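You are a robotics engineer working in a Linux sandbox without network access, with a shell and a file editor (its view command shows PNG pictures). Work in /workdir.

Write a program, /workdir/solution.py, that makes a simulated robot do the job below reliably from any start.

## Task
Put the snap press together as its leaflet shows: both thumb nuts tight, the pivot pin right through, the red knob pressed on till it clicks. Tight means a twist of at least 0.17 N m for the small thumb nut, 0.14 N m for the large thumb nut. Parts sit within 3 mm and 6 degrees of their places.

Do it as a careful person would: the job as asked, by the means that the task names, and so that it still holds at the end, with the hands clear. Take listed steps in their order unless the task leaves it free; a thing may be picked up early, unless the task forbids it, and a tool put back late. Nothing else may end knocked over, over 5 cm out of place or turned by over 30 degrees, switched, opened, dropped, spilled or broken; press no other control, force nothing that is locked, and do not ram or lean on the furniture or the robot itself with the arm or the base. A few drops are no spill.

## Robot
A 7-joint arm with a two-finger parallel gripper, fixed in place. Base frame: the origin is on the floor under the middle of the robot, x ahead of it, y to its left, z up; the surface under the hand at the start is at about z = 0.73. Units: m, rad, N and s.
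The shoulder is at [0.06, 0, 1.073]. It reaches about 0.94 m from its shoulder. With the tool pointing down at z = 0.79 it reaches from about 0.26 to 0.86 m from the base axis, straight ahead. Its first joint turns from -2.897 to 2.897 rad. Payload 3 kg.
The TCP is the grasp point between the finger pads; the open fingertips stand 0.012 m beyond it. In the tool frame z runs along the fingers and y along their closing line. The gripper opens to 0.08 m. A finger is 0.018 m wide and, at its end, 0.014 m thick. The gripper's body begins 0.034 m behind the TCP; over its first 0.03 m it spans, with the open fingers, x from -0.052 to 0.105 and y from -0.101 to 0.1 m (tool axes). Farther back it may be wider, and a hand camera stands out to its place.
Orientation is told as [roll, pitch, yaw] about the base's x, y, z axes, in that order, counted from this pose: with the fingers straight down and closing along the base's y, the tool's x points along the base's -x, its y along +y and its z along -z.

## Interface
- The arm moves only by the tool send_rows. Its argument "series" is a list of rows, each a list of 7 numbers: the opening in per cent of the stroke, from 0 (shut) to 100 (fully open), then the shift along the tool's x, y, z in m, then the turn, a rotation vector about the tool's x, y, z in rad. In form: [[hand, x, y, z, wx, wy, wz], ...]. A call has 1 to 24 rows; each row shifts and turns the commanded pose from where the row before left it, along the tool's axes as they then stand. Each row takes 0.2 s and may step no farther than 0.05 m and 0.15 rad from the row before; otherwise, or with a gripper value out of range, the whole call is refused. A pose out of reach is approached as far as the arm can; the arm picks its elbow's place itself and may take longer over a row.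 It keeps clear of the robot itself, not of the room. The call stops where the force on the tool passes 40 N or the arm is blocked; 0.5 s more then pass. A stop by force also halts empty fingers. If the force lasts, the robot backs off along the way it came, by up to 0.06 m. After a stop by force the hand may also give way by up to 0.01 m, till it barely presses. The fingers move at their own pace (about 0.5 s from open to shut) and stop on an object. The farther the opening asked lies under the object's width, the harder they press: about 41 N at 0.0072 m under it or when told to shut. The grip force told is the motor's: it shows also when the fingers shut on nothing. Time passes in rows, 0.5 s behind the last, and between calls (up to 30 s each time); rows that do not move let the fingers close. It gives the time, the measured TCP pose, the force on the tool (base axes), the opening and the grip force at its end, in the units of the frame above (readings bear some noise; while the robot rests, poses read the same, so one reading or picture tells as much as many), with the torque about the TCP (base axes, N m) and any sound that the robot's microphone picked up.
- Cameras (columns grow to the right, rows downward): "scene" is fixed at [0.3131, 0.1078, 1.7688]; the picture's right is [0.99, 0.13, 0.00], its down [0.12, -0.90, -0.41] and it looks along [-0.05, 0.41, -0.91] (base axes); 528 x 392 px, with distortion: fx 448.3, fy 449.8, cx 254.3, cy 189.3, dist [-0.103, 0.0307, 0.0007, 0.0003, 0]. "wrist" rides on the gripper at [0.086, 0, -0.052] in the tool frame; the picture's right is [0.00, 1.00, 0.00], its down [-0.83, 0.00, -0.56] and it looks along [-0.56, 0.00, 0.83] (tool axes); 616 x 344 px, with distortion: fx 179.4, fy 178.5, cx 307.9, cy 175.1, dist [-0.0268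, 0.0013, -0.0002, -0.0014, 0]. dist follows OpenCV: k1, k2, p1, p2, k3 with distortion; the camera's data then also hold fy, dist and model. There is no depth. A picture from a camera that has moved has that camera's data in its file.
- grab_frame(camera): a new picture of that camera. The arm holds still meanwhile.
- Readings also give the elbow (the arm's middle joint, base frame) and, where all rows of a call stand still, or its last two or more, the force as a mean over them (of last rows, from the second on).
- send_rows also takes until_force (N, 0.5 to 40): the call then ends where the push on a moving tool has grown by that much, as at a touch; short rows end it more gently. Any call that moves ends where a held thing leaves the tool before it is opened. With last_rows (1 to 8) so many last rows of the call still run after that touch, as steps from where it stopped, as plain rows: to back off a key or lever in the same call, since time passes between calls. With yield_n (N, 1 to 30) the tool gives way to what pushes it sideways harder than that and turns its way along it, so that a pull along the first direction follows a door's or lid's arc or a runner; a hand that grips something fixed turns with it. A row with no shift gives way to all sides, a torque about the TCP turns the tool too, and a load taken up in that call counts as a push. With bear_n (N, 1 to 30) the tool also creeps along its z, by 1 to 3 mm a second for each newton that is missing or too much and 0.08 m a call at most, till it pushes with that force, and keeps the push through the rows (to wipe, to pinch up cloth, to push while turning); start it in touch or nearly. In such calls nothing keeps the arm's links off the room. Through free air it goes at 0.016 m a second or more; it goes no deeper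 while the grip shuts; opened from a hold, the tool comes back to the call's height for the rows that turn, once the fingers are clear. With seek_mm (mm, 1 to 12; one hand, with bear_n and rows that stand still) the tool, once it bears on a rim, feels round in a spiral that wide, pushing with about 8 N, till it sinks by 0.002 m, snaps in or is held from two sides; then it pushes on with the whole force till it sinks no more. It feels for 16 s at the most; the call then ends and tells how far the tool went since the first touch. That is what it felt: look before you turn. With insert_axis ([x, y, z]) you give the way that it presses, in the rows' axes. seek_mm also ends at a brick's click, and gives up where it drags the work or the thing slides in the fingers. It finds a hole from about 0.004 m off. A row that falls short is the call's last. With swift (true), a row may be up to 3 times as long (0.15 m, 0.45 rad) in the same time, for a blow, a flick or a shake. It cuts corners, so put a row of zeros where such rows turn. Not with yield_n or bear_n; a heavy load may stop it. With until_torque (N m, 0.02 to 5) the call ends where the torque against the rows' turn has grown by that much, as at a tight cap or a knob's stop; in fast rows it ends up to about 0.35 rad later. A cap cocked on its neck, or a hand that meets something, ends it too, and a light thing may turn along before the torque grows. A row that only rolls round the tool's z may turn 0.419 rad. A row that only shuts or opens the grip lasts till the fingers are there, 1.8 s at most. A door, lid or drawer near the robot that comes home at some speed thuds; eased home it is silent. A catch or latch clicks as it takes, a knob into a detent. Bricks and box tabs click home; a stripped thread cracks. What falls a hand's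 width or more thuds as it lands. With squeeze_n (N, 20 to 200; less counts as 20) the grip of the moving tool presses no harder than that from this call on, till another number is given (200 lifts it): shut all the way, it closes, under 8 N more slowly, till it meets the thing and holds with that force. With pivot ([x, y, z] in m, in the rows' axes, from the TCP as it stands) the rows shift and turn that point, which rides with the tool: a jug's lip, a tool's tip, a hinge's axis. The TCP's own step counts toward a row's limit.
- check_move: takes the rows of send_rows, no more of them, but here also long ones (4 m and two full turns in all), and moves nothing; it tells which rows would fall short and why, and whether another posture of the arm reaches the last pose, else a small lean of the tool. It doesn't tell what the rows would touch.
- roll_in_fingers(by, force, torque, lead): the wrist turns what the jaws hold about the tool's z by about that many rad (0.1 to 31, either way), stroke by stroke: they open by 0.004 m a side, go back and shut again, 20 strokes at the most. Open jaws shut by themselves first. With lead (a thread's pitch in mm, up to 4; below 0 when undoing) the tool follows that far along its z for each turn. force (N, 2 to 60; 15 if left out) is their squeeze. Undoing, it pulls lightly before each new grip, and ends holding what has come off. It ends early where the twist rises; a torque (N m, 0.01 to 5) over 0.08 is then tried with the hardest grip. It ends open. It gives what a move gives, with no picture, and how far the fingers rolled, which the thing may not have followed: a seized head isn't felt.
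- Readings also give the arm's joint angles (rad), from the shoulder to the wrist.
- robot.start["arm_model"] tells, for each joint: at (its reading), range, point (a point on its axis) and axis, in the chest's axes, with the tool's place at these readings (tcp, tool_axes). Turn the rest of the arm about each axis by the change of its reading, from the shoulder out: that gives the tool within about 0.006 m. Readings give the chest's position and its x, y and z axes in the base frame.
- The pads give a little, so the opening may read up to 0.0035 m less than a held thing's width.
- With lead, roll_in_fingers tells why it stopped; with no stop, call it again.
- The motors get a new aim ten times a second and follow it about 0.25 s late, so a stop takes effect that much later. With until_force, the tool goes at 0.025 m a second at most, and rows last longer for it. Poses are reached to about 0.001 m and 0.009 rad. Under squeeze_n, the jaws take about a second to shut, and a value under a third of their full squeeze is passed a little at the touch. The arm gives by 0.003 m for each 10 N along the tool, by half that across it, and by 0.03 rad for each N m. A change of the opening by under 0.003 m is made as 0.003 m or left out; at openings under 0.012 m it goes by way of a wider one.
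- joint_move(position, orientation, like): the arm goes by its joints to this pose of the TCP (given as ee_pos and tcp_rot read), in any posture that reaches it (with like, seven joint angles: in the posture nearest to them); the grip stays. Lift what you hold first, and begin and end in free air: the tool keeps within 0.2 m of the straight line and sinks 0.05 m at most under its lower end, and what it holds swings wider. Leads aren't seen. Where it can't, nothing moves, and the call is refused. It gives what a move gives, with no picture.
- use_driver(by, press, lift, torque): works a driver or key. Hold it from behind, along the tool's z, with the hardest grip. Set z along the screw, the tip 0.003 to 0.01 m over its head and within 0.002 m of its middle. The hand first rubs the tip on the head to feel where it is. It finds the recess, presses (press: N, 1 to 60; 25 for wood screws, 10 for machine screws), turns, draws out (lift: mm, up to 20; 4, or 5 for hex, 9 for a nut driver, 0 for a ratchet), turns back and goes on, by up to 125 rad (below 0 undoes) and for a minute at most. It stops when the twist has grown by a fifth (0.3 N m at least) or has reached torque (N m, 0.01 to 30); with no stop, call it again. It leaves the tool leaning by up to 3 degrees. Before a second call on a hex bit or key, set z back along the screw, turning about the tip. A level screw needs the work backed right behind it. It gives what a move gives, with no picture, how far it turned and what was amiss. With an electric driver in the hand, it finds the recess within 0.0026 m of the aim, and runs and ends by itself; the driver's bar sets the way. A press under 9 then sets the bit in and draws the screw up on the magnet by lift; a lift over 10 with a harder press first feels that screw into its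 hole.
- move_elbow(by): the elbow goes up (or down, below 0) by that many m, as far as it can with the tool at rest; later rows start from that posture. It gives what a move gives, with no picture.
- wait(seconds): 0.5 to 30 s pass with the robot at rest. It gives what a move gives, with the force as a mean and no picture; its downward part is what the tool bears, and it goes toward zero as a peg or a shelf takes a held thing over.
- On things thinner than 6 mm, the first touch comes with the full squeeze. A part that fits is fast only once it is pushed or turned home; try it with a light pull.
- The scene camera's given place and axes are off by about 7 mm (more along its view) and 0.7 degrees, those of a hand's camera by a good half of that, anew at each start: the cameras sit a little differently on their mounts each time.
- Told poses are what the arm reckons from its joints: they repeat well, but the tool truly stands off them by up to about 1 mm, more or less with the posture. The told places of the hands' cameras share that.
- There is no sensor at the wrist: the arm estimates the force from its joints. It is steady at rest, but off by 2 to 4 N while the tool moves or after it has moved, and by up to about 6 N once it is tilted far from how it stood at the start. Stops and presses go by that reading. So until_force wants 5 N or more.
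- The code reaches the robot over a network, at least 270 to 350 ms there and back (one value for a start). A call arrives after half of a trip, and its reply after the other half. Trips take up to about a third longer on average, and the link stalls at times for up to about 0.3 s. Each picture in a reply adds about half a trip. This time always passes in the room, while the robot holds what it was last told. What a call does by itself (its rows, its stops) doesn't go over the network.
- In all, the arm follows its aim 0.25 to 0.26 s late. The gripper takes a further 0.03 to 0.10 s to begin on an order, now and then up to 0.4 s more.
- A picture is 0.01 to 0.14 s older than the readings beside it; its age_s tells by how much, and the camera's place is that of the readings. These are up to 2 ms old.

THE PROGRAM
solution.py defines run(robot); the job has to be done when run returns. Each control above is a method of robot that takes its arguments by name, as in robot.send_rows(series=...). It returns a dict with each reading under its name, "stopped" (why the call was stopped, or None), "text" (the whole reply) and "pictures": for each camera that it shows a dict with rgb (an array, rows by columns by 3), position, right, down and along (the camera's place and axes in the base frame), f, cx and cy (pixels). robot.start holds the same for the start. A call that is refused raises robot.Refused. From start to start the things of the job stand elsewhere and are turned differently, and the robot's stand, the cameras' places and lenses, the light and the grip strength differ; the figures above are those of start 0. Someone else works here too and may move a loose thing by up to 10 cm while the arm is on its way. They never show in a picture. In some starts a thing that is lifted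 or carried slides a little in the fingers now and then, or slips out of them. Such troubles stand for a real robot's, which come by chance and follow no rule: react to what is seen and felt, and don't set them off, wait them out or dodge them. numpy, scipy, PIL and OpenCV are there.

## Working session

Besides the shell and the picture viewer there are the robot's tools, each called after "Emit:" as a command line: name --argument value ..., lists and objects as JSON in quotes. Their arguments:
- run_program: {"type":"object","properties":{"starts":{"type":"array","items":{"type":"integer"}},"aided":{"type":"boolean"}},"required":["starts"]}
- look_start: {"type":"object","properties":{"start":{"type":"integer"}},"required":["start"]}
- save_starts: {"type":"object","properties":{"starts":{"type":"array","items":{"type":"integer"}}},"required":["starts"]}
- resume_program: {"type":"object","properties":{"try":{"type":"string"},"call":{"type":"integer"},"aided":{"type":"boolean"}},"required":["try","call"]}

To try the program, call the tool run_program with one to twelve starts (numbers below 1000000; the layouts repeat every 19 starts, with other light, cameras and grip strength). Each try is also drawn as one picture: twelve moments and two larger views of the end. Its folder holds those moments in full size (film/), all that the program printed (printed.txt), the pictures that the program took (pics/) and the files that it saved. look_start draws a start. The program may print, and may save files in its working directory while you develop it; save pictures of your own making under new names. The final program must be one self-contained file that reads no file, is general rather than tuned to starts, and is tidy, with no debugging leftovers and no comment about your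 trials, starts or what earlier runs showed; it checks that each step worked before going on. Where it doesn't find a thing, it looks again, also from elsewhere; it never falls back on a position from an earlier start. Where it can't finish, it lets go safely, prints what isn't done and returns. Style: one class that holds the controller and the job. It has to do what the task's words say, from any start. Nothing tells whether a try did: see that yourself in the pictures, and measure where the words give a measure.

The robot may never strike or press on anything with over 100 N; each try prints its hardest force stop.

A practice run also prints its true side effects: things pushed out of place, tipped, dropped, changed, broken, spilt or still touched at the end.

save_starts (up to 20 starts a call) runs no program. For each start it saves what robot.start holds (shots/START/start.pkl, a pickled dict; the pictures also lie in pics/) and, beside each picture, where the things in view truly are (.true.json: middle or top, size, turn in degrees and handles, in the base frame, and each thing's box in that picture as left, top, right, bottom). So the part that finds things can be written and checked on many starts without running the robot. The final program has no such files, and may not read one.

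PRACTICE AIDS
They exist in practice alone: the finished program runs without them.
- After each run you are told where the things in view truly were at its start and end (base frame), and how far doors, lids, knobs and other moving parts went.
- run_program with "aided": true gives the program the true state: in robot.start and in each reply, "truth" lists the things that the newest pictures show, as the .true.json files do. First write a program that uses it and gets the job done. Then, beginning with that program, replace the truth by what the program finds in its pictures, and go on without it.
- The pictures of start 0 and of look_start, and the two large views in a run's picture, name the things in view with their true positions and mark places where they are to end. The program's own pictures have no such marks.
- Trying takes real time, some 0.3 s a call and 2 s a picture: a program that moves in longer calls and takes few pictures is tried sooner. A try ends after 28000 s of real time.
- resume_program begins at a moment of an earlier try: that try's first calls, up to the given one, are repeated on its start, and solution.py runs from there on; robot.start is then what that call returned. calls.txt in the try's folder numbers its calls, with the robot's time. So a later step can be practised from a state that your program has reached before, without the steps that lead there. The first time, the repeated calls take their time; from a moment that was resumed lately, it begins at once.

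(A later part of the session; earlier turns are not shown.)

```bash
cd /workdir && cat src/c_see.py
```

```text
# ---------------------------------------------------------------- pictures

GREYS = 'black', 'steel', 'mirror'
LIKELY, SURE = 1.55, 2.1
STANDING = 0.005, 0.005, 0.0002, 0.001, 0.001, 0.1
LYING = 0.005, 0.005, 0.002, 0.05, 0.05, 0.1
GRIPPED = 0.0002, 0.0005, 0.0004, 0.002, 0.003, 0.002


def make_view(picture):
    """A picture with its camera; blockers lists the (part, pose) pairs that hide things in it."""
    axes = Rotation.from_matrix(np.array([picture['right'], picture['down'], picture['along']]).T)
    image = cv2.GaussianBlur(picture['rgb'].astype(np.float32), (0, 0), 0.6)
    logs = np.log(image + 6)
    tints = np.dstack([logs[..., 0] - logs[..., 1], logs[..., 1] - logs[..., 2], logs[..., 1]])
    wood = (abs(tints[..., 0] - 0.35) < 0.2) & (abs(tints[..., 1] - 0.52) < 0.27)
    return SimpleNamespace(
        image=image, tints=tints - np.median(tints[wood if wood.any() else ~wood], 0), blockers=[],
        camera=pose(picture['position'], axes.as_matrix()), distortion=np.array(picture['dist'], float),
        focal=np.array([picture['f'], picture['fy']]), centre=np.array([picture['cx'], picture['cy']]))


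def evidence(view, colour):
    """For each pixel, from -1 to 1, how well it shows the colour; tints count from the bench's wood."""
    red, yellow, light = view.tints.transpose(2, 0, 1)
    plain = np.minimum(0.22 - abs(red + 0.1), 0.25 - yellow) / 0.05
    grey = (-0.17 - yellow) / 0.08
    tests = {
        'blue': lambda: [(-0.33 - red) / 0.08, (-0.33 - yellow) / 0.1],
        'green': lambda: [(-0.3 - red) / 0.1, (yellow + 0.3) / 0.08],
        'red': lambda: [(red - 0.6 * yellow - 0.42) / 0.1, (red - 0.12) / 0.08],
        'orange': lambda: [(red - 0.28 * yellow - 0.12) / 0.05, (0.45 - red + 0.6 * yellow) / 0.1],
        'brass': lambda: [(yellow - 0.22) / 0.1, (0.1 - red + 0.28 * yellow) / 0.05],
        'black': lambda: [plain, np.maximum((-0.75 - light) / 0.2, np.minimum(grey, 0.2 - light))],
        'steel': lambda: [plain, np.maximum(grey, np.minimum((-0.3 - light) / 0.2, 0))],
        'mirror': lambda: [plain, (light + 1.2) / 0.2, np.maximum(grey, np.minimum((-0.2 - light) / 0.2, 0.3))],
        'wood': lambda: [(0.13 - abs(red)) / 0.04, (0.22 - abs(yellow)) / 0.06, (light + 1.1) / 0.2]}
    return np.clip(np.minimum.reduce(tests[colour]()), -1, 1)


def project(view, points, camera=None):
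    local = apply(invert(view.camera if camera is None else camera), points)
    depth = np.maximum(local[..., 2], 1e-3)
    x, y = np.clip(local[..., 0] / depth, -4, 4), np.clip(local[..., 1] / depth, -4, 4)
    k1, k2, p1, p2, k3 = view.distortion
    r2 = np.minimum(x * x + y * y, 6)
    gain = 1 + r2 * (k1 + r2 * (k2 + r2 * k3))
    return np.stack([x * gain + 2 * p1 * x * y + p2 * (r2 + 2 * x * x),
                     y * gain + 2 * p2 * x * y + p1 * (r2 + 2 * y * y)], -1) * view.focal + view.centre


def back_project(view, pixels, height):
    """Where the rays of these pixels reach the height."""
    pixels = np.asarray(pixels, float)
    plain = cv2.undistortPoints(((pixels - view.centre) / view.focal).reshape(-1, 1, 2), np.eye(3), view.distortion)
    rays = np.c_[plain[:, 0], np.ones(len(plain))] @ view.camera[:3, :3].T
    points = view.camera[:3, 3] + rays * (height - view.camera[2, 3]) / np.minimum(rays[:, 2:], -1e-3)
    return points.reshape(*pixels.shape[:-1], 3)


def in_picture(view, pixels, margin=3):
    return ((pixels > margin) & (pixels < np.array(view.image.shape[1::-1]) - 1 - margin)).all(-1)


def in_sight(view, points, blockers=()):
    seen = in_picture(view, project(view, points))
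    for part, frame in [*view.blockers, *blockers]:
        seen[seen] = ~hidden(part, frame, view.camera[:3, 3], points[seen])
    return seen


def silhouette(view, things, colours=None):
    """A mask of the (part, pose) pairs, or of their solids with one of these colours."""
    mask = np.zeros(view.image.shape[:2], np.uint8)
    for part, frame in things:
        for corners, coat in zip(part.corners, part.coats):
            if colours is None or coat in ('any', *colours):
                pixels = project(view, apply(frame, corners))
                cv2.fillConvexPoly(mask, cv2.convexHull((pixels * 8).astype(np.int32)), 1, cv2.LINE_8, 3)
    return mask


def grown(mask, by):
    return cv2.dilate(mask, np.ones((2 * by + 1, 2 * by + 1)))


def level_grid(centre, half, step):
    offsets = np.arange(-half, half + 1) * step
    return centre + np.dstack([*np.meshgrid(offsets, offsets), np.zeros((len(offsets),) * 2)])


def from_above(views, maps, centre, half, step):
    """What each view's map shows at the points of a level grid."""
    coarse = level_grid(centre, half // 6 + 1, 6 * step)
    zoom = np.c_[np.eye(2) * 6, np.full(2, half - 6 * (half // 6 + 1))]
    return np.array([cv2.remap(image, cv2.warpAffine(project(view, coarse).astype(np.float32), zoom, (2 * half + 1,) * 2),
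                               None, cv2.INTER_LINEAR) for view, image in zip(views, maps)])


def outline(view, part, frame, blockers=()):
    """Samples of the edges in sight: their points (part's frame), pixels, normals and weights."""
    edges = part.edges
    toward = apply(invert(frame), view.camera[:3, 3]) - edges[:, :3]
    left, right = dot(toward, edges[:, 6:9]) > 0, dot(toward, edges[:, 9:12]) > 0
    edges = edges[(left != right) | (left & (edges[:, 12] > 0))]
    edges = edges[in_sight(view, apply(frame, edges[:, :3]), [(part, frame), *blockers])]
    points = edges[:, :3]
    pixels = project(view, apply(frame, points))
    runs = project(view, apply(frame, points + edges[:, 3:6] * edges[:, 14:])) - pixels
    return points, pixels, unit(runs[:, ::-1] * [-1, 1]), np.minimum(length(runs), 4)


def nearest_edges(view, pixels, normals, reach):
    """How far along each normal the picture has its likeliest edge, and how strong that is."""
    offsets = np.arange(-reach - 1, reach + 1.01, 0.5)
    across = pixels[:, None] + offsets[:, None] * normals[:, None]
    sideways = (normals[:, ::-1] * [0.7, -0.7])[:, None]
    profile = sum(cv2.remap(view.image, (across + side * sideways).astype(np.float32), None, cv2.INTER_CUBIC,
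                            borderMode=cv2.BORDER_REPLICATE) for side in (-1, 0, 1)) / 3
    slope = length(profile[:, 2:] - profile[:, :-2])
    before, here, after, offsets = slope[:, :-2], slope[:, 1:-1], slope[:, 2:], offsets[2:-2]
    peaks = here * (here > before) * (here >= after)
    best = np.arange(len(pixels)), (peaks * np.exp(-(offsets / reach) ** 2)).argmax(1)
    fine = 0.25 * (before - after)[best] / np.minimum((before - 2 * here + after)[best], -1e-6)
    return offsets[best[1]] + np.clip(fine, -0.5, 0.5), peaks[best]


def fit_edges(views, part, place, spreads, blockers=(), reaches=(4, 3, 2, 1.5, 1.5)):
    """Fits the part's edges to the pictures.

    place(values) gives the part's pose and the cameras' poses; spreads tells how far each value
    is expected from zero. Returns the values and the share of the outline that lies on an edge.
    """
    spreads = np.asarray(spreads, float)
    values, support = np.zeros(len(spreads)), 0.0
    for reach in reaches:
        frame, cameras = place(values)
        nudged = [place(values + 1e-5 * axis) for axis in np.eye(len(values))]
        found = []
        for i, view in enumerate(views):
            view.camera = cameras[i]
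            points, pixels, normals, weights = outline(view, part, frame, blockers)
            if len(points):
                slopes = [((project(view, apply(other, points), moved[i]) - pixels) * normals).sum(1) / 1e-5
                          for other, moved in nudged]
                found.append(np.column_stack([*nearest_edges(view, pixels, normals, reach), weights, *slopes]))
        if not found:
            return values, 0.0
        found = np.vstack(found)
        misses, strengths, weights, slopes = *found[:, :3].T, found[:, 3:]
        step = np.zeros(len(values))
        for _ in range(6):
            trust = weights * np.minimum(strengths / 25, 1) / (1 + ((misses - slopes @ step) * 4 / reach) ** 2)
            step = np.linalg.solve(slopes.T @ (slopes * trust[:, None]) + np.diag(spreads ** -2),
                                   slopes.T @ (trust * misses) - values / spreads ** 2)
        values = values + step
        support = weights @ ((abs(misses - slopes @ step) < 0.7) * np.minimum(strengths / 8, 1)) / (weights.sum() + 8)
    for view, camera in zip(views, place(values)[1]):
        view.camera = camera
    return values, support


def fit_pose(views, part, frame, spreads, known=(), reaches=(3, 2, 1.5, 1.5), axes=np.eye(3)):
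    """The pose near frame that fits best; spreads are for shifts along the axes and turns about them."""
    cameras, middle = [view.camera for view in views], apply(frame, part.middle)

    def place(values):
        return pose(middle + axes @ values[:3], axes @ values[3:]) @ shifted(frame, -middle), cameras

    values, support = fit_edges(views, part, place, spreads, known, reaches)
    fitted = place(values)[0]
    if part.round:
        fitted = fitted @ flat(0, 0, 0, -turn_of(invert(frame) @ fitted)[2])
    return fitted, support


def refit(view, part, frame, spreads, shifts, known, axes):
    """Like fit_pose, but it also starts from poses so shifted (mm), in case one fits clearly better."""
    fitted, support = fit_pose([view], part, frame, spreads, known, (2, 1.5, 1.5), axes)
    wider = np.maximum(spreads, [*np.ptp(shifts, axis=0) * MM / 5, 0, 0.02, 0])
    other, rival = max((fit_pose([view], part, shifted(frame, axes @ shift * MM), wider, known, axes=axes) for shift in shifts),
                       key=lambda fit: fit[1])
    return (other, rival) if rival > support + 0.07 else (fitted, support)


def clues(view, part, known):
    """The evidence of the part's colours, less what the hand and the known things account for."""
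    covered, maps = silhouette(view, known) > 0, {}
    for colour in set(part.coats):
        clue = evidence(view, colour)
        clue[covered] = np.maximum(clue[covered], 0)
        alike = silhouette(view, view.blockers + known, GREYS if colour in GREYS else [colour])
        maps[colour] = np.where(grown(alike, 1), 0, clue)
    return maps


def colour_fit(views, maps, part, frame):
    """How much of the silhouette shows the part's colours, less how much of its border does."""
    sums, areas = np.zeros(2), np.full(2, 20.0)
    for view, colours in zip(views, maps):
        shown = np.max([np.where(silhouette(view, [(part, frame)], [colour]), clue, -2) for colour, clue in colours.items()], 0)
        inner = np.uint8(shown > -2)
        around = grown(inner, 4) > grown(inner, 1)
        sums += shown[inner > 0].sum(), np.maximum(colours[part.coats[0]][around], 0).sum()
        areas += abs(shown[inner > 0]).sum(), around.sum()
    return (sums / areas) @ [1, -1]


def resting(part, rest, spot, yaw):
    """The part's pose in one of its rests, with its middle over the spot on the ground."""
    frame = flat(0, 0, 0, yaw) @ rest
    lowest = apply(frame, np.vstack(part.corners))[:, 2].min()
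    return shifted(frame, spot - np.append(apply(frame, part.middle)[:2], lowest))


def guesses(views, maps, part, rest, centre, span):
    """Poses in this rest on the ground round the centre whose slices agree best with the views' colours."""
    step = np.clip(part.radius / 15, 0.0025, 0.005)
    half, size = int(span / step), int(part.radius / step) + 4
    frame = resting(part, rest, np.zeros(3), 0.0)
    layers = []
    top = apply(frame, np.vstack(part.corners))[:, 2].max()
    for height in (min(0.25 * top, 0.012), 0.55 * top, 0.93 * top):
        points = apply(invert(frame), level_grid(height * UP, size, step))
        inside = np.array([(points @ faces[:, :3].T + faces[:, 3]).max(-1) < step / 4 for faces in part.planes])
        for colour in maps[0]:
            inner = np.float32(inside[part.coats == colour].any(0))
            if inner.any():
                votes = from_above(views, [each[colour] for each in maps], centre + height * UP, half + size, step)
                votes = np.minimum(votes, 2 * votes)
                border = grown(inner, 3) - grown(inner, 1)
                layers.append((votes.sum(0) / (np.maximum(abs(votes), abs(votes) > 0.1).sum(0) + 0.7), inner - border * inner.sum() / border.sum() / 2))
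    area = sum((stamp > 0).sum() for _, stamp in layers)
    best, turned = np.full((2, 2 * half + 1, 2 * half + 1), -1.0)
    for yaw in [0.0] if part.round and abs(rest[2, 2]) > 0.99 else np.arange(0, 2 * np.pi, 1.6 * step / part.radius):
        turn = cv2.getRotationMatrix2D((size, size), -np.degrees(yaw), 1)
        scores = sum(cv2.matchTemplate(level, cv2.warpAffine(stamp, turn, stamp.shape), cv2.TM_CCORR)
                     for level, stamp in layers) / area
        turned[scores > best], best = yaw, np.maximum(best, scores)
    peaks = (best == grown(best, 2)) & (best > 0.3)
    return [(score, resting(part, rest, spot, yaw))
            for score, spot, yaw in zip(best[peaks], level_grid(centre, half, step)[peaks], turned[peaks])]


def sunk_in(part, frame, known):
    """Whether the part would reach well into one of the known things."""
    for other, place in known:
        points = apply(invert(place) @ frame, part.skin[::11])
        if any(((points @ faces[:, :3].T + faces[:, 3]).max(1) < -0.004).mean() > 0.05 for faces in other.planes):
            return True
    return False


def search(views, part, known, areas):
    """The merit of the likeliest pose of the part on these (centre, span) areas, and that pose."""
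    maps = [clues(view, part, known) for view in views]
    best = 0.0, None
    for number, rest in enumerate(part.rests):
        options = [(score - 0.4 * length(frame[:3, 3] - areas[0][0]), frame) for area in areas
                   for score, frame in guesses(views, maps, part, rest, *area)]
        options.sort(key=lambda option: -option[0])
        for score, frame in islice((option for option in options if not sunk_in(part, option[1], known)), 6):
            middle = apply(frame, part.middle)
            order = np.argsort([length(view.camera[:3, 3] - middle) + 1 - in_sight(view, apply(frame, part.skin[::23]), known).mean()
                                for view in views])[:4]
            near, near_maps = [views[i] for i in order], [maps[i] for i in order]
            reaches = (6, 5, 4, 3, 2, 1.5) if part.radius > 0.04 else (2, 2, 1.5)
            for yaw in [0] if part.round and abs(rest[2, 2]) > 0.99 else [0, np.pi]:
                start = flat(*middle, yaw) @ shifted(frame, -middle)
                fitted, support = fit_pose(near, part, start, LYING if number else STANDING, known, reaches)
                merit = score + 1.5 * support + 0.5 * colour_fit(near, near_maps, part, fitted) - 0.1 * (number > 0)
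                best = max(best, (merit, fitted), key=lambda entry: entry[0])
            if best[0] > SURE:
                return best
    return best


def strange_things(views, known, centre):
    """Points that no view shows as bare bench and that the known things don't explain."""
    maps = [np.where(grown(silhouette(view, view.blockers + known), 3), 0, -evidence(view, 'wood')) for view in views]
    points, standing = [], True
    for height in np.arange(0.005, 0.08, 0.012):
        votes = from_above(views, maps, centre + height * UP, 75, 0.008)
        standing = standing & (votes.sum(0) > 2.2) & (votes.min(0) > -0.5)
        points.append(level_grid(centre + height * UP, 75, 0.008)[standing])
    return np.vstack(points)
```

```bash
cd /workdir && cat src/d_plan.py
```

```text
# ---------------------------------------------------------------- planning

GAP = 0.010
OUT_OF_REACH = 50.0
FINGER_POINTS = np.vstack([thinned(FINGER.skin, 0.005), *FINGER.corners])
BODY_POINTS = np.vstack([thinned(PALM.skin, 0.009), *PALM.corners, thinned(WRIST.skin[WRIST.skin[:, 2] > -0.07], 0.008),
                         thinned(WRIST.skin, 0.025)])
HAND_POINTS = np.float32(np.vstack([FINGER_POINTS, FINGER_POINTS * [1, -1, 1], BODY_POINTS]))
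HAND_SIDES = np.float32(np.repeat([0.5, -0.5, 0], [len(FINGER_POINTS)] * 2 + [len(BODY_POINTS)]))
SPINS = np.array([flat(0, 0, 0, angle) for angle in np.radians(np.arange(0, 360, 15))])


def hand_shapes(tool, opening):
    return [(PALM, tool)] + [(FINGER, tool @ flat(0, 0, 0, side) @ flat(0, opening / 2, 0)) for side in (0, np.pi)]


def hand_clouds(tools, openings):
    """Points all over the hand, for each of these poses and openings."""
    tools = np.float32(tools)
    spread = HAND_SIDES[:, None] * (np.float32(openings)[..., None] * tools[:, :3, 1])[:, None]
    return HAND_POINTS @ tools[:, :3, :3].transpose(0, 2, 1) + tools[:, None, :3, 3] + spread


def headroom(clouds, obstacles, ground, margins):
    """For each sideways margin, how far each cloud of points stands over the ground and the obstacles."""
    cell = margins[0] / 2
    low = np.array([clouds[..., 0].min(), clouds[..., 1].min()]) - margins[-1]
    rows, columns = [((clouds[..., axis] - low[axis]) / cell + 0.5).astype(np.int32) for axis in (0, 1)]
    relief = np.full(np.array([rows.max(), columns.max()]) + int(margins[-1] / cell) + 1, ground, np.float32)
    cells = np.round((obstacles[:, :2] - low) / cell).astype(int)
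    inside = ((cells >= 0) & (cells < relief.shape)).all(1)
    np.maximum.at(relief, tuple(cells[inside].T), np.float32(obstacles[inside, 2]))
    index, rooms = rows * relief.shape[1] + columns, []
    for more in np.diff([0, *margins]):
        size = 2 * round(more / cell) + 1
        relief = cv2.dilate(relief, cv2.getStructuringElement(cv2.MORPH_ELLIPSE, (size, size)))
        rooms.append((clouds[..., 2] - relief.take(index)).min(1))
    return np.array(rooms)


def strain(tools, shoulder):
    """A cost that grows as the arm, with its elbow up, nears the end of its reach or of its wrist's ranges."""
    fingers, camera_side = tools[..., :3, 2], tools[..., :3, 0]
    flange = tools[..., :3, 3] - 0.207 * fingers - shoulder
    forearm = unit(flange * [1, 1, 0]) - UP / 2
    for _ in range(3):
        offset = unit(forearm - dot(forearm, fingers)[..., None] * fingers)
        wrist = flange - 0.088 * offset
        stretch = length(wrist)
        dip = np.arccos(np.minimum((stretch ** 2 + 0.0476) / (0.7856 * stretch), 1))[..., None] + 0.21
        forearm = unit(wrist) * np.cos(dip) + unit(np.cross(wrist, np.cross(wrist, UP))) * np.sin(dip)
    roll = np.arctan2(dot(np.cross(offset, camera_side), fingers), -dot(offset, camera_side))
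    roll = abs((roll + 0.75 * np.pi) % (2 * np.pi) - np.pi)
    bend = np.arccos(np.clip(dot(forearm, fingers), -1, 1))
    nearness = np.array([(stretch - 0.685) / 0.032, (0.3 - stretch) / 0.07, (roll - 2.3) / 0.42, (0.55 - bend) / 0.35])
    return (np.maximum(nearness, 0) ** 2 + OUT_OF_REACH * (nearness > 1)).sum(0) + 0.01 * roll


def station(part, frame, obstacles, ground, shoulder):
    """For each hold of the part at this pose, the best pose of the tool, coming from above, and its cost."""
    tools = (frame @ (SPINS if part.round else SPINS[:1]))[None] @ part.holds[:, None]
    lean = np.arccos(np.clip(-tools[..., 2, 2], -1, 1))
    costs = (lean / 0.5) ** 2 + (tools[..., 2, 1] / 0.2) ** 2 + OUT_OF_REACH * (lean > 1.13)
    open_to = costs < 8
    costs[open_to] += strain(tools[open_to], shoulder)
    open_to = costs < 8
    costs[~open_to] = OUT_OF_REACH
    if open_to.any():
        clouds = hand_clouds(tools[open_to], part.widths[open_to.nonzero()[0]] + GAP)
        rooms = headroom(clouds, obstacles, ground, (0.002, 0.004, 0.008, 0.014))
        own = headroom(clouds, apply(frame, part.skin), ground, [0.002])[0]
        costs[open_to] += OUT_OF_REACH * (np.minimum(rooms[0], own) < 0.0007)
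        costs[open_to] += [0.8, 0.4, 0.15] @ np.clip(1 - rooms[1:] / 0.003, 0, 1)
    best = np.arange(len(costs)), costs.argmin(1)
    return SimpleNamespace(frame=frame, tools=tools[best], costs=costs[best])


def carry(part, start, end):
    """The best way to take the part from one station to another in one hold."""
    costs = part.costs + start.costs + end.costs
    best = costs.argmin()
    hold = invert(start.frame) @ start.tools[best]
    return SimpleNamespace(cost=costs[best], hold=hold, width=part.widths[best], goal=end.tools[best] @ invert(hold))


def widest_stroke(place, opening, obstacles, ground):
    """The pose at this place from which the hand can roll farthest clockwise, and how far."""
    step = 0.04
    tools = np.array([tool_pose(place, heading) for heading in np.arctan2(place[1], place[0]) + np.arange(3.2, -1.7, -step)])
    free = headroom(hand_clouds(tools, opening), obstacles, ground, [0.003])[0] > 0.001
    runs = np.cumsum(free) - np.maximum.accumulate(np.cumsum(free) * ~free)
    steps = min(runs.max() - 1, 70)
    return tools[runs.argmax() - (runs.max() + steps) // 2], steps * step


def between(start, end, step, turn=0.14):
    """The tool's poses on the way, so far apart at the most; the heading keeps within the wrist's range."""
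    (lean, heading), (last_lean, last_heading) = tool_angles(start), tool_angles(end)
    shift = end[:3, 3] - start[:3, 3]
    count = 1 + int(max(length(shift) / step, (abs(last_heading - heading) + length(last_lean - lean)) / turn))
    return [tool_pose(start[:3, 3] + share * shift, heading + share * (last_heading - heading),
                      lean + share * (last_lean - lean)) for share in np.arange(1, count + 1) / count]
```

```bash
cd /workdir && cat src/e_job.py
```

```text
# ---------------------------------------------------------------- the job

BENCH = 0.73
STROKE = 0.08
PARKING = 2.5
NUT_HEIGHT = 0.018
TIGHT = 0.38
COLUMN_TOP = -0.072, 0, 0.08
SURVEY = ((0.22, -0.2, 0.22, 0, 0.2), (-0.04, -0.2, 0.22, 0, 0.2), (-0.3, -0.2, 0.22, 0, 0.2),
          (-0.06, 0, 0.17, -1.3, 0), (-0.04, 0, 0.17, 0, 0), (-0.06, 0, 0.17, 1.57, 0),
          (-0.3, -0.08, 0.24, 2.9, -0.4), (-0.04, -0.08, 0.24, 2.9, -0.4), (0.22, -0.08, 0.24, 2.8, -0.4))


class PressBuilder:
    """Finds the parts with the cameras and fits them one by one. A setback is a RuntimeError."""

    def __init__(self, robot):
        self.robot = robot
        self.take_in(robot.start)
        self.shoulder = np.add(robot.start['chest position'], robot.start['arm_model']['point'][1])
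        self.mount = invert(self.tool) @ make_view(robot.start['pictures']['wrist']).camera
        self.command, self.opening = self.tool, STROKE
        self.ground = BENCH
        self.things = {}
        self.fitted = [BASE.name]
        self.last_seen = {}
        self.clutter = np.zeros((0, 3))
        self.held, self.in_hand = None, None

    # ------------------------------------------------------------ what is where

    def place_of(self, part):
        return self.things[part.name][1]

    def note(self, part, frame):
        self.things[part.name] = part, frame

    def others(self, *parts):
        return [(other, frame) for other, frame in self.things.values() if all(other is not part for part in parts)]

    def seat_of(self, part):
        return (self.place_of(part.on) if part.on.name in self.fitted else self.seat_of(part.on)) @ part.seat

    def loose(self):
        return [part for part in LEAFLET_ORDER if part.name in self.things and part.name not in self.fitted]

    def obstacles(self, *without):
        return np.vstack([self.clutter] + [apply(frame, part.skin) for part, frame in self.others(*without)])

    # ------------------------------------------------------------ moving

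    def take_in(self, reply):
        self.tool = pose(reply['ee_pos'], Rotation.from_euler('xyz', reply['tcp_rot']).as_matrix() @ FINGERS_DOWN)
        self.width, self.force = reply['width'], np.array(reply['contact_force'])
        return reply

    def follow(self, poses, openings=None, **options):
        """Takes the tool through the poses; tells why it stopped on the way, if it did."""
        hands = 100 * np.array(openings or [self.opening] * len(poses)) / STROKE
        for first in range(0, len(poses), 24):
            path = [self.command] + poses[first:first + 24]
            steps = [invert(before) @ after for before, after in zip(path, path[1:])]
            rows = [np.r_[hand, step[:3, 3], turn_of(step)].round(9).tolist() for hand, step in zip(hands[first:], steps)]
            stopped = self.take_in(self.robot.send_rows(series=rows, **options))['stopped']
            self.command = self.tool if stopped or 'bear_n' in options else path[-1]
            self.check_hold()
            if stopped:
                return stopped
        return None

    def check_hold(self):
        if self.held and self.width < self.held_width - 0.003:
            part, self.held = self.held, None
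            self.last_seen[part.name] = self.tool[:3, 3]
            raise RuntimeError(f'the {part.name} slipped out of the fingers')

    def set_fingers(self, opening):
        self.opening = min(opening, STROKE)
        self.follow([self.command] * 3)

    def glide(self, target):
        """Goes straight to the target through free air."""
        stopped = self.follow(between(self.command, target, 0.015))
        if stopped:
            raise RuntimeError(f'the way is blocked: {stopped}')

    def safe_height(self, poses):
        """The height of the tool at which the hand and its load clear everything near these poses."""
        poses = np.array(poses)
        clouds = hand_clouds(poses, max(self.width, self.opening))
        if self.held:
            load = apply(self.in_hand, thinned(self.held.skin, 0.006))
            clouds = np.hstack([clouds, [apply(tool, load) for tool in poses]])
        return (poses[:, 2, 3] - headroom(clouds, self.obstacles(), self.ground, (0.006, 0.015))[1]).max() + 0.02

    def travel(self, target):
        """Goes up, across and down to the target."""
        here = self.command
        height = max(self.safe_height([here] + between(here, target, 0.015, 0.1)), here[2, 3], target[2, 3])
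        corners = [here] + [shifted(end, UP * (height - end[2, 3])) for end in (here, target)] + [target]
        path = []
        for start, end, step in zip(corners, corners[1:], (0.025, 0.045, 0.03)):
            path += between(start, end, step) + [end]
        stopped = self.follow(path)
        if stopped:
            raise RuntimeError(f'the way is blocked: {stopped}')

    def advance(self, target, step, force):
        """Goes straight to the target till something is touched; gives the distance that is left."""
        way = unit(target[:3, 3] - self.command[:3, 3])
        self.follow(between(self.command, target, step), until_force=force)
        return (target[:3, 3] - self.tool[:3, 3]) @ way

    def rise(self, by):
        self.follow(between(self.command, shifted(self.command, by * UP), 0.015))

    # ------------------------------------------------------------ looking

    def look(self):
        """A picture from the hand at rest; the reading also corrects the reckoned command."""
        self.take_in(self.robot.wait(seconds=0.5))
        self.check_hold()
        miss = invert(self.command) @ self.tool
        self.command = self.command @ pose(miss[:3, 3] / 2, turn_of(miss) / 2)
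        view = make_view(self.robot.grab_frame(camera='wrist')['pictures']['wrist'])
        view.tool, view.camera, view.blockers = self.tool, self.tool @ self.mount, hand_shapes(self.tool, self.width)
        return view

    def look_from(self, tool):
        self.travel(shifted(tool, UP * max(0, self.safe_height([tool]) - tool[2, 3])))
        return self.look()

    def look_over(self, press, stands=SURVEY):
        heading = turn_of(press)[2] + np.pi / 2
        return [self.look_from(tool_pose(apply(press, (x, y, z)), heading + turn, -lean * press[:3, 0]))
                for x, y, z, turn, lean in stands]

    def find_base(self):
        """The rough pose of the base, from the scene camera or else from the hand's camera."""
        scene = make_view(self.robot.grab_frame(camera='scene')['pictures']['scene'])
        merit, frame = search([scene], BASE, [], [(np.array([0.4, 0, BENCH]), 0.85)])
        for bearing in (0, 0.5, 1, -0.5, -1):
            if merit < LIKELY:
                ahead = flat(0, 0, BENCH, bearing)
                view = self.look_from(tool_pose(apply(ahead, (0.48, 0, 0.3)), bearing, -0.2 * ahead[:3, 1]))
                merit, frame = search([view], BASE, [], [(apply(ahead, (0.65, 0, 0)), 0.3)])
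        if merit < LIKELY:
            raise RuntimeError('the base of the press is not in sight')
        return frame

    def feel_height(self, press):
        """Touches the top of the column with the fingertips; gives how much higher it is than it looked."""
        touch = tool_pose(apply(press, COLUMN_TOP) + FINGERTIP * UP, turn_of(press)[2] + np.pi)
        self.opening = 0.012
        self.travel(shifted(touch, 0.006 * UP))
        left = self.advance(shifted(touch, -0.008 * UP), 0.0007, 6)
        self.opening = STROKE
        self.rise(0.05)
        return left - 0.008 if left > 0.002 else 0.0

    def survey(self):
        """Measures the base and the camera's mount together, then finds all the rest."""
        guess = self.find_base()
        views = self.look_over(guess)
        merit, guess = search(views, BASE, [], [(np.append(apply(guess, BASE.middle)[:2], BENCH), 0.08)])
        if merit < LIKELY:
            raise RuntimeError('the base of the press is not where it seemed to be')
        guess = flat(*guess[:3, 3], turn_of(guess)[2])
        guess = shifted(guess, UP * self.feel_height(guess))

        def place(values):
            return guess @ pose(values[:3], values[3:6]), [view.tool @ self.mount @ pose(values[6:9], values[9:]) for view in views]

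        values, _ = fit_edges(views, BASE, place, [0.005, 0.005, 1e-5, 0.003, 0.003, 0.03] + [0.004] * 3 + [0.01] * 3,
                                    reaches=(6, 5, 4, 3, 2, 1.5, 1.5))
        press = place(values)[0]
        self.mount, self.ground = self.mount @ pose(values[6:9], values[9:]), press[2, 3] - 0.0005
        self.note(BASE, press)
        self.note(LEAFLET, fit_pose(views, LEAFLET, press, (0.02, 0.02, 1e-5, 1e-5, 1e-5, 0.05), self.others(), (12, 8, 5, 3, 2))[0])
        for part in SEARCH_ORDER:
            self.spot(part, views, apply(press, (-0.05, -0.05, 0)), 0.46)
        self.clutter = strange_things(views, self.others(), np.append(apply(press, (-0.05, -0.05, 0))[:2], self.ground))
        known = np.vstack([apply(frame, part.skin[::5]) for part, frame in self.others()])
        self.clutter = self.clutter[cKDTree(known[:, :2]).query(self.clutter[:, :2])[0] > 0.02]

    def spot(self, part, views, centre, span):
        """Searches the views for the part round the centre, and notes it if it is there."""
        centre = np.append(centre[:2], self.ground)
        areas = [(centre, span), (apply(self.place_of(BASE), (-0.05, 0.015, 0.014)), 0.1)]
        if part is PIN:
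            areas.insert(1, (centre + 0.02 * UP, span))
        merit, frame = search(views, part, self.others(part), areas)
        if merit < LIKELY:
            return False
        self.note(part, frame)
        if part is PIN and frame[2, 3] > self.ground + 0.025:
            self.note(STAND, flat(*frame[:2, 3], self.ground, np.arctan2(-frame[0, 2], frame[1, 2])))
        return True

    def track(self, part, views):
        """Corrects the pose of a loose part from close by."""
        frame, known = self.place_of(part), self.others(part)
        frame, support = fit_pose(views, part, frame, STANDING if frame[2, 2] > 0.998 else LYING, known, (4, 3, 2, 1.5, 1.5))
        colour = colour_fit(views[-1:], [clues(views[-1], part, known)], part, frame)
        if support + colour < 0.6:
            self.last_seen[part.name] = self.things.pop(part.name)[1][:3, 3]
            raise RuntimeError(f'the {part.name} is not where it was')
        self.note(part, frame)
        return frame

    # ------------------------------------------------------------ handling

    def station(self, part, frame, obstacles):
        return station(part, frame, obstacles, self.ground, self.shoulder)

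    def plan(self, part, *without):
        """The best way to take the part straight to its seat."""
        obstacles = self.obstacles(part, *without)
        return carry(part, *(self.station(part, frame, obstacles) for frame in (self.place_of(part), self.seat_of(part))))

    def free_spots(self, obstacles):
        """Bare places on the bench in front of the press, well within reach; the roomiest come first."""
        spots = apply(self.place_of(BASE), box(np.arange(-0.34, 0.3, 0.02), np.arange(-0.32, -0.13, 0.02), [0]))
        spots[:, 2] = self.ground
        room = cKDTree(thinned(obstacles * [1, 1, 0], 0.005)).query(spots * [1, 1, 0])[0]
        return spots[np.argsort(0.3 * abs(length((spots - self.shoulder)[:, :2]) - 0.56) - np.minimum(room, 0.13))]

    def parking(self, part):
        """The best way to set the part down elsewhere; its cost includes the way on from there."""
        obstacles, seat = self.obstacles(part), self.seat_of(part)
        start, end = (self.station(part, frame, obstacles) for frame in (self.place_of(part), seat))
        spot, routes = self.free_spots(obstacles)[0], []
        for rest in part.rests[:3]:
            for yaw in np.arange(0, 2 * np.pi, 7 if part.round and abs(rest[2, 2]) > 0.99 else np.pi / 6):
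                stop = self.station(part, resting(part, rest, spot, yaw), obstacles)
                routes.append(carry(part, start, stop))
                routes[-1].cost += min(carry(part, stop, end).cost, 14 - 4 * rest[2] @ seat[2])
        return min(routes, key=lambda route: route.cost)

    def pick(self, part, route):
        self.opening = route.width + GAP
        self.travel(shifted(self.place_of(part) @ route.hold, 0.04 * UP))
        views = [self.look()]
        grasp = self.track(part, views) @ route.hold
        self.glide(shifted(grasp, 0.025 * UP))
        if self.advance(grasp, 0.004, 7) > 0.002:
            raise RuntimeError(f'something is in the way of the fingers at the {part.name}')
        views.append(self.look())
        grasp = self.track(part, views) @ route.hold
        if length(grasp[:3, 3] - self.tool[:3, 3]) > 0.001:
            self.glide(grasp)
        off_centre = (invert(self.tool) @ grasp)[:3, 3] * [1, 0, 1]
        self.set_fingers(0)
        if abs(self.width - route.width) > 0.004:
            raise RuntimeError(f'the {part.name} is not gripped as meant')
        self.held, self.held_width, self.in_hand = part, self.width, pose(off_centre) @ invert(route.hold)
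        del self.things[part.name]
        self.rise(0.03)

    def measure_hold(self, view):
        """Measures how the held part sits in the fingers, where it may have slid."""
        down = -self.tool[2, :3]
        slides = [down * by + (aside, 0, 0) for by in (-2.5, 0, 2.5, 5, 7.5, 10) for aside in (-1.5, 1.5)]
        frame, _ = refit(view, self.held, self.tool @ self.in_hand, GRIPPED, slides, self.others(), self.tool[:3, :3])
        self.in_hand = invert(self.tool) @ frame

    def register(self, view):
        """Shifts the view's camera till the base fits; gives the arm's error at this posture."""
        camera, press, known = view.camera, self.place_of(BASE), self.others(BASE)
        if self.held:
            known.append((self.held, self.tool @ self.in_hand))
        return -fit_edges([view], BASE, lambda by: (press, [shifted(camera, by)]), (0.001, 0.001, 0.0004), known, (3, 2, 1.5))[0]

    def aim(self, part, spin):
        """Measures the held part and its seat in one picture; gives the pose of the tool with the part home."""
        view = self.look()
        self.measure_hold(view)
        error, frame = self.register(view), self.place_of(part.on)
        if part.on is not BASE:
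            known = self.others(part.on) + [(part, self.tool @ self.in_hand)]
            frame, _ = fit_pose([view], part.on, frame, part.on.play, known, axes=frame[:3, :3])
        return shifted(frame @ part.seat @ spin @ invert(self.in_hand), error)

    def insert(self, part, route):
        """Brings the held part to its seat, feeling for the way in where it catches."""
        seat = self.seat_of(part)
        spin, out = invert(seat) @ route.goal, seat[:3, 2] * (-1 if part.entry < 0 else 1)
        entry, slack = abs(part.entry), 0.0095 if part.name in THREADS or part is KNOB else 0.002
        self.travel(shifted(route.goal @ invert(self.in_hand), out * (entry + 0.025)))
        for _ in range(3):
            self.glide(shifted(self.aim(part, spin), out * (entry + 0.006)))
            home = self.aim(part, spin)
            self.glide(shifted(home, out * (entry + 0.003)))
            left = self.advance(shifted(home, -0.003 * out), 0.002, 8) - 0.003
            if left > slack:
                left = (self.tool - self.aim(part, spin))[:3, 3] @ out
            if left > slack:
                self.follow([self.command] * 3, bear_n=12, seek_mm=3, insert_axis=(-out @ self.tool[:3, :3]).tolist())
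                left = (self.tool - self.aim(part, spin))[:3, 3] @ out
                left = self.advance(shifted(self.command, -out * (max(left, 0) + 0.003)), 0.002, 10) - 0.003
            if left < slack:
                return
            self.follow(between(self.command, shifted(self.command, out * (entry + 0.02 - left)), 0.005))
        raise RuntimeError(f'the {part.name} does not go home')

    def let_go(self):
        part, self.held = self.held, None
        self.note(part, self.tool @ self.in_hand)
        self.set_fingers(self.held_width + GAP)
        self.rise(0.035)

    def set_down(self, goal):
        """Sets the held part down on the bench, by touch."""
        self.travel(shifted(goal @ invert(self.in_hand), 0.02 * UP))
        self.measure_hold(self.look())
        self.glide(shifted(goal @ invert(self.in_hand), 0.005 * UP))
        self.advance(shifted(self.command, -0.01 * UP), 0.001, 6)
        self.let_go()

    def park(self, part):
        route = self.parking(part)
        if route.cost >= OUT_OF_REACH:
            raise RuntimeError(f'the hand cannot get at the {part.name}')
        self.pick(part, route)
        self.set_down(route.goal)

    # ------------------------------------------------------------ the steps

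    def make_room(self, part):
        """Sets the part aside if it is on the press, or if the parts before it would shut it in."""
        frame, obstacles = self.place_of(part), self.obstacles(part)
        before = [apply(self.seat_of(other), other.skin) for other in LEAFLET_ORDER[:LEAFLET_ORDER.index(part)]]
        now, later = ((part.costs + self.station(part, frame, np.vstack([obstacles, *more])).costs).min() for more in ([], before))
        x, y, _ = apply(invert(self.place_of(BASE)) @ frame, part.middle)
        if later > now + PARKING or (abs(x + 0.05) < 0.1 and abs(y - 0.015) < 0.065):
            self.park(part)

    def prepare(self, part):
        """The way to the seat, after moving whatever hinders it much: a neighbour, or the part's own lie."""
        for _ in range(4):
            route = self.plan(part)
            if route.cost < PARKING + 1:
                return route
            ends = np.array([self.place_of(part)[:3, 3], self.seat_of(part)[:3, 3]])
            options = [(self.parking(part).cost, part)]
            options += [(self.plan(part, other).cost + 0.5, other) for other in self.loose()
                        if other is not part and length(ends - self.place_of(other)[:3, 3]).min() < 0.13 + other.radius]
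            cost, other = min(options, key=lambda option: option[0])
            if route.cost < min(cost + PARKING, OUT_OF_REACH):
                return route
            self.park(other)
        raise RuntimeError(f'there is no way to bring the {part.name} to its seat')

    def inspect(self, part):
        """Looks at the part on its seat and notes its pose; gives how far off it is, and the arm's error."""
        view, seat, known = self.look(), self.seat_of(part), self.others(part)
        error = self.register(view)
        if part.round:
            seat = seat @ flat(0, 0, 0, turn_of(invert(seat) @ self.place_of(part))[2])
        shifts = [(0, 0, np.copysign(by, part.entry)) for by in (0, 2.5, 5, 7.5, 10)]
        if part.name not in THREADS:
            shifts += [(4, 0, 0), (-4, 0, 0), (0, 4, 0), (0, -4, 0)]
        frame, support = refit(view, part, seat, part.play, shifts, known, seat[:3, :3])
        colour_fit([view], [clues(view, part, known)], part, frame)
        self.note(part, frame)
        return invert(seat) @ frame, error

    def fit(self, part):
        route = self.prepare(part)
        self.pick(part, route)
        self.insert(part, route)
        if part is KNOB:
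            self.press_on()
        self.let_go()
        self.inspect(part)
        self.fitted.append(part.name)

    def press_on(self):
        for _ in range(5):
            self.advance(shifted(self.command, -0.004 * UP), 0.001, 20)
            self.look()

    def rolled(self, by, rate):
        count = int(abs(by) / rate) + 1
        return [self.command @ flat(0, 0, 0, by * (i + 1) / count) for i in range(count)]

    def reach_round(self, nut, height, error):
        """Brings the open fingers round the nut, their tips so high over its seat; gives how far they can roll."""
        self.opening = nut.widths[0] + GAP
        place = apply(self.seat_of(nut), (height + FINGERTIP) * UP)
        start, sweep = widest_stroke(place, self.opening, self.obstacles(nut), self.ground)
        self.travel(shifted(start, error + 0.012 * UP))
        self.advance(shifted(start, error), 0.003, 7)
        return sweep

    def run_down(self, nut, height, angle, error):
        """Turns the nut by the angle in quick strokes with a light grip."""
        sweep = self.reach_round(nut, height, error)
        forth = [self.command] + self.rolled(sweep, 0.4)
        poses = forth + forth[-1:] * 2 + forth[::-1] + forth[:1] * 2
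        openings = [nut.widths[0] - 0.004] * (len(forth) + 2) + [self.opening] * (len(forth) + 2)
        count = int(angle / sweep) + 1
        self.follow(poses * count, openings * count)

    def wrench(self, nut, error):
        """Turns the nut slowly with a deep, full grip; tells whether it stands well over the tight twist."""
        sweep, stops = self.reach_round(nut, NUT_HEIGHT / 2, error), 0
        start, opening = self.command, self.opening
        for _ in range(5):
            self.set_fingers(0)
            stopped = self.follow(self.rolled(min(sweep, 0.6), 0.04), until_torque=TIGHT)
            stops += 'torque' in (stopped or '')
            self.set_fingers(opening)
            if stops == 2:
                return True
            self.glide(start)
        return False

    def tighten(self, nut):
        pitch = THREADS[nut.name][0] * MM
        for _ in range(12):
            off, error = self.inspect(nut)
            proud = max(off[2, 3], 0)
            feed = min(proud + 0.0005, 0.002)
            self.run_down(nut, NUT_HEIGHT + max(proud - feed, 0) - 0.0038, 2 * np.pi * feed / pitch, error)
            tight = proud < feed and self.wrench(nut, error)
            self.rise(0.035)
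            if tight:
                self.inspect(nut)
                return
        raise RuntimeError(f'the {nut.name} does not get tight')
```

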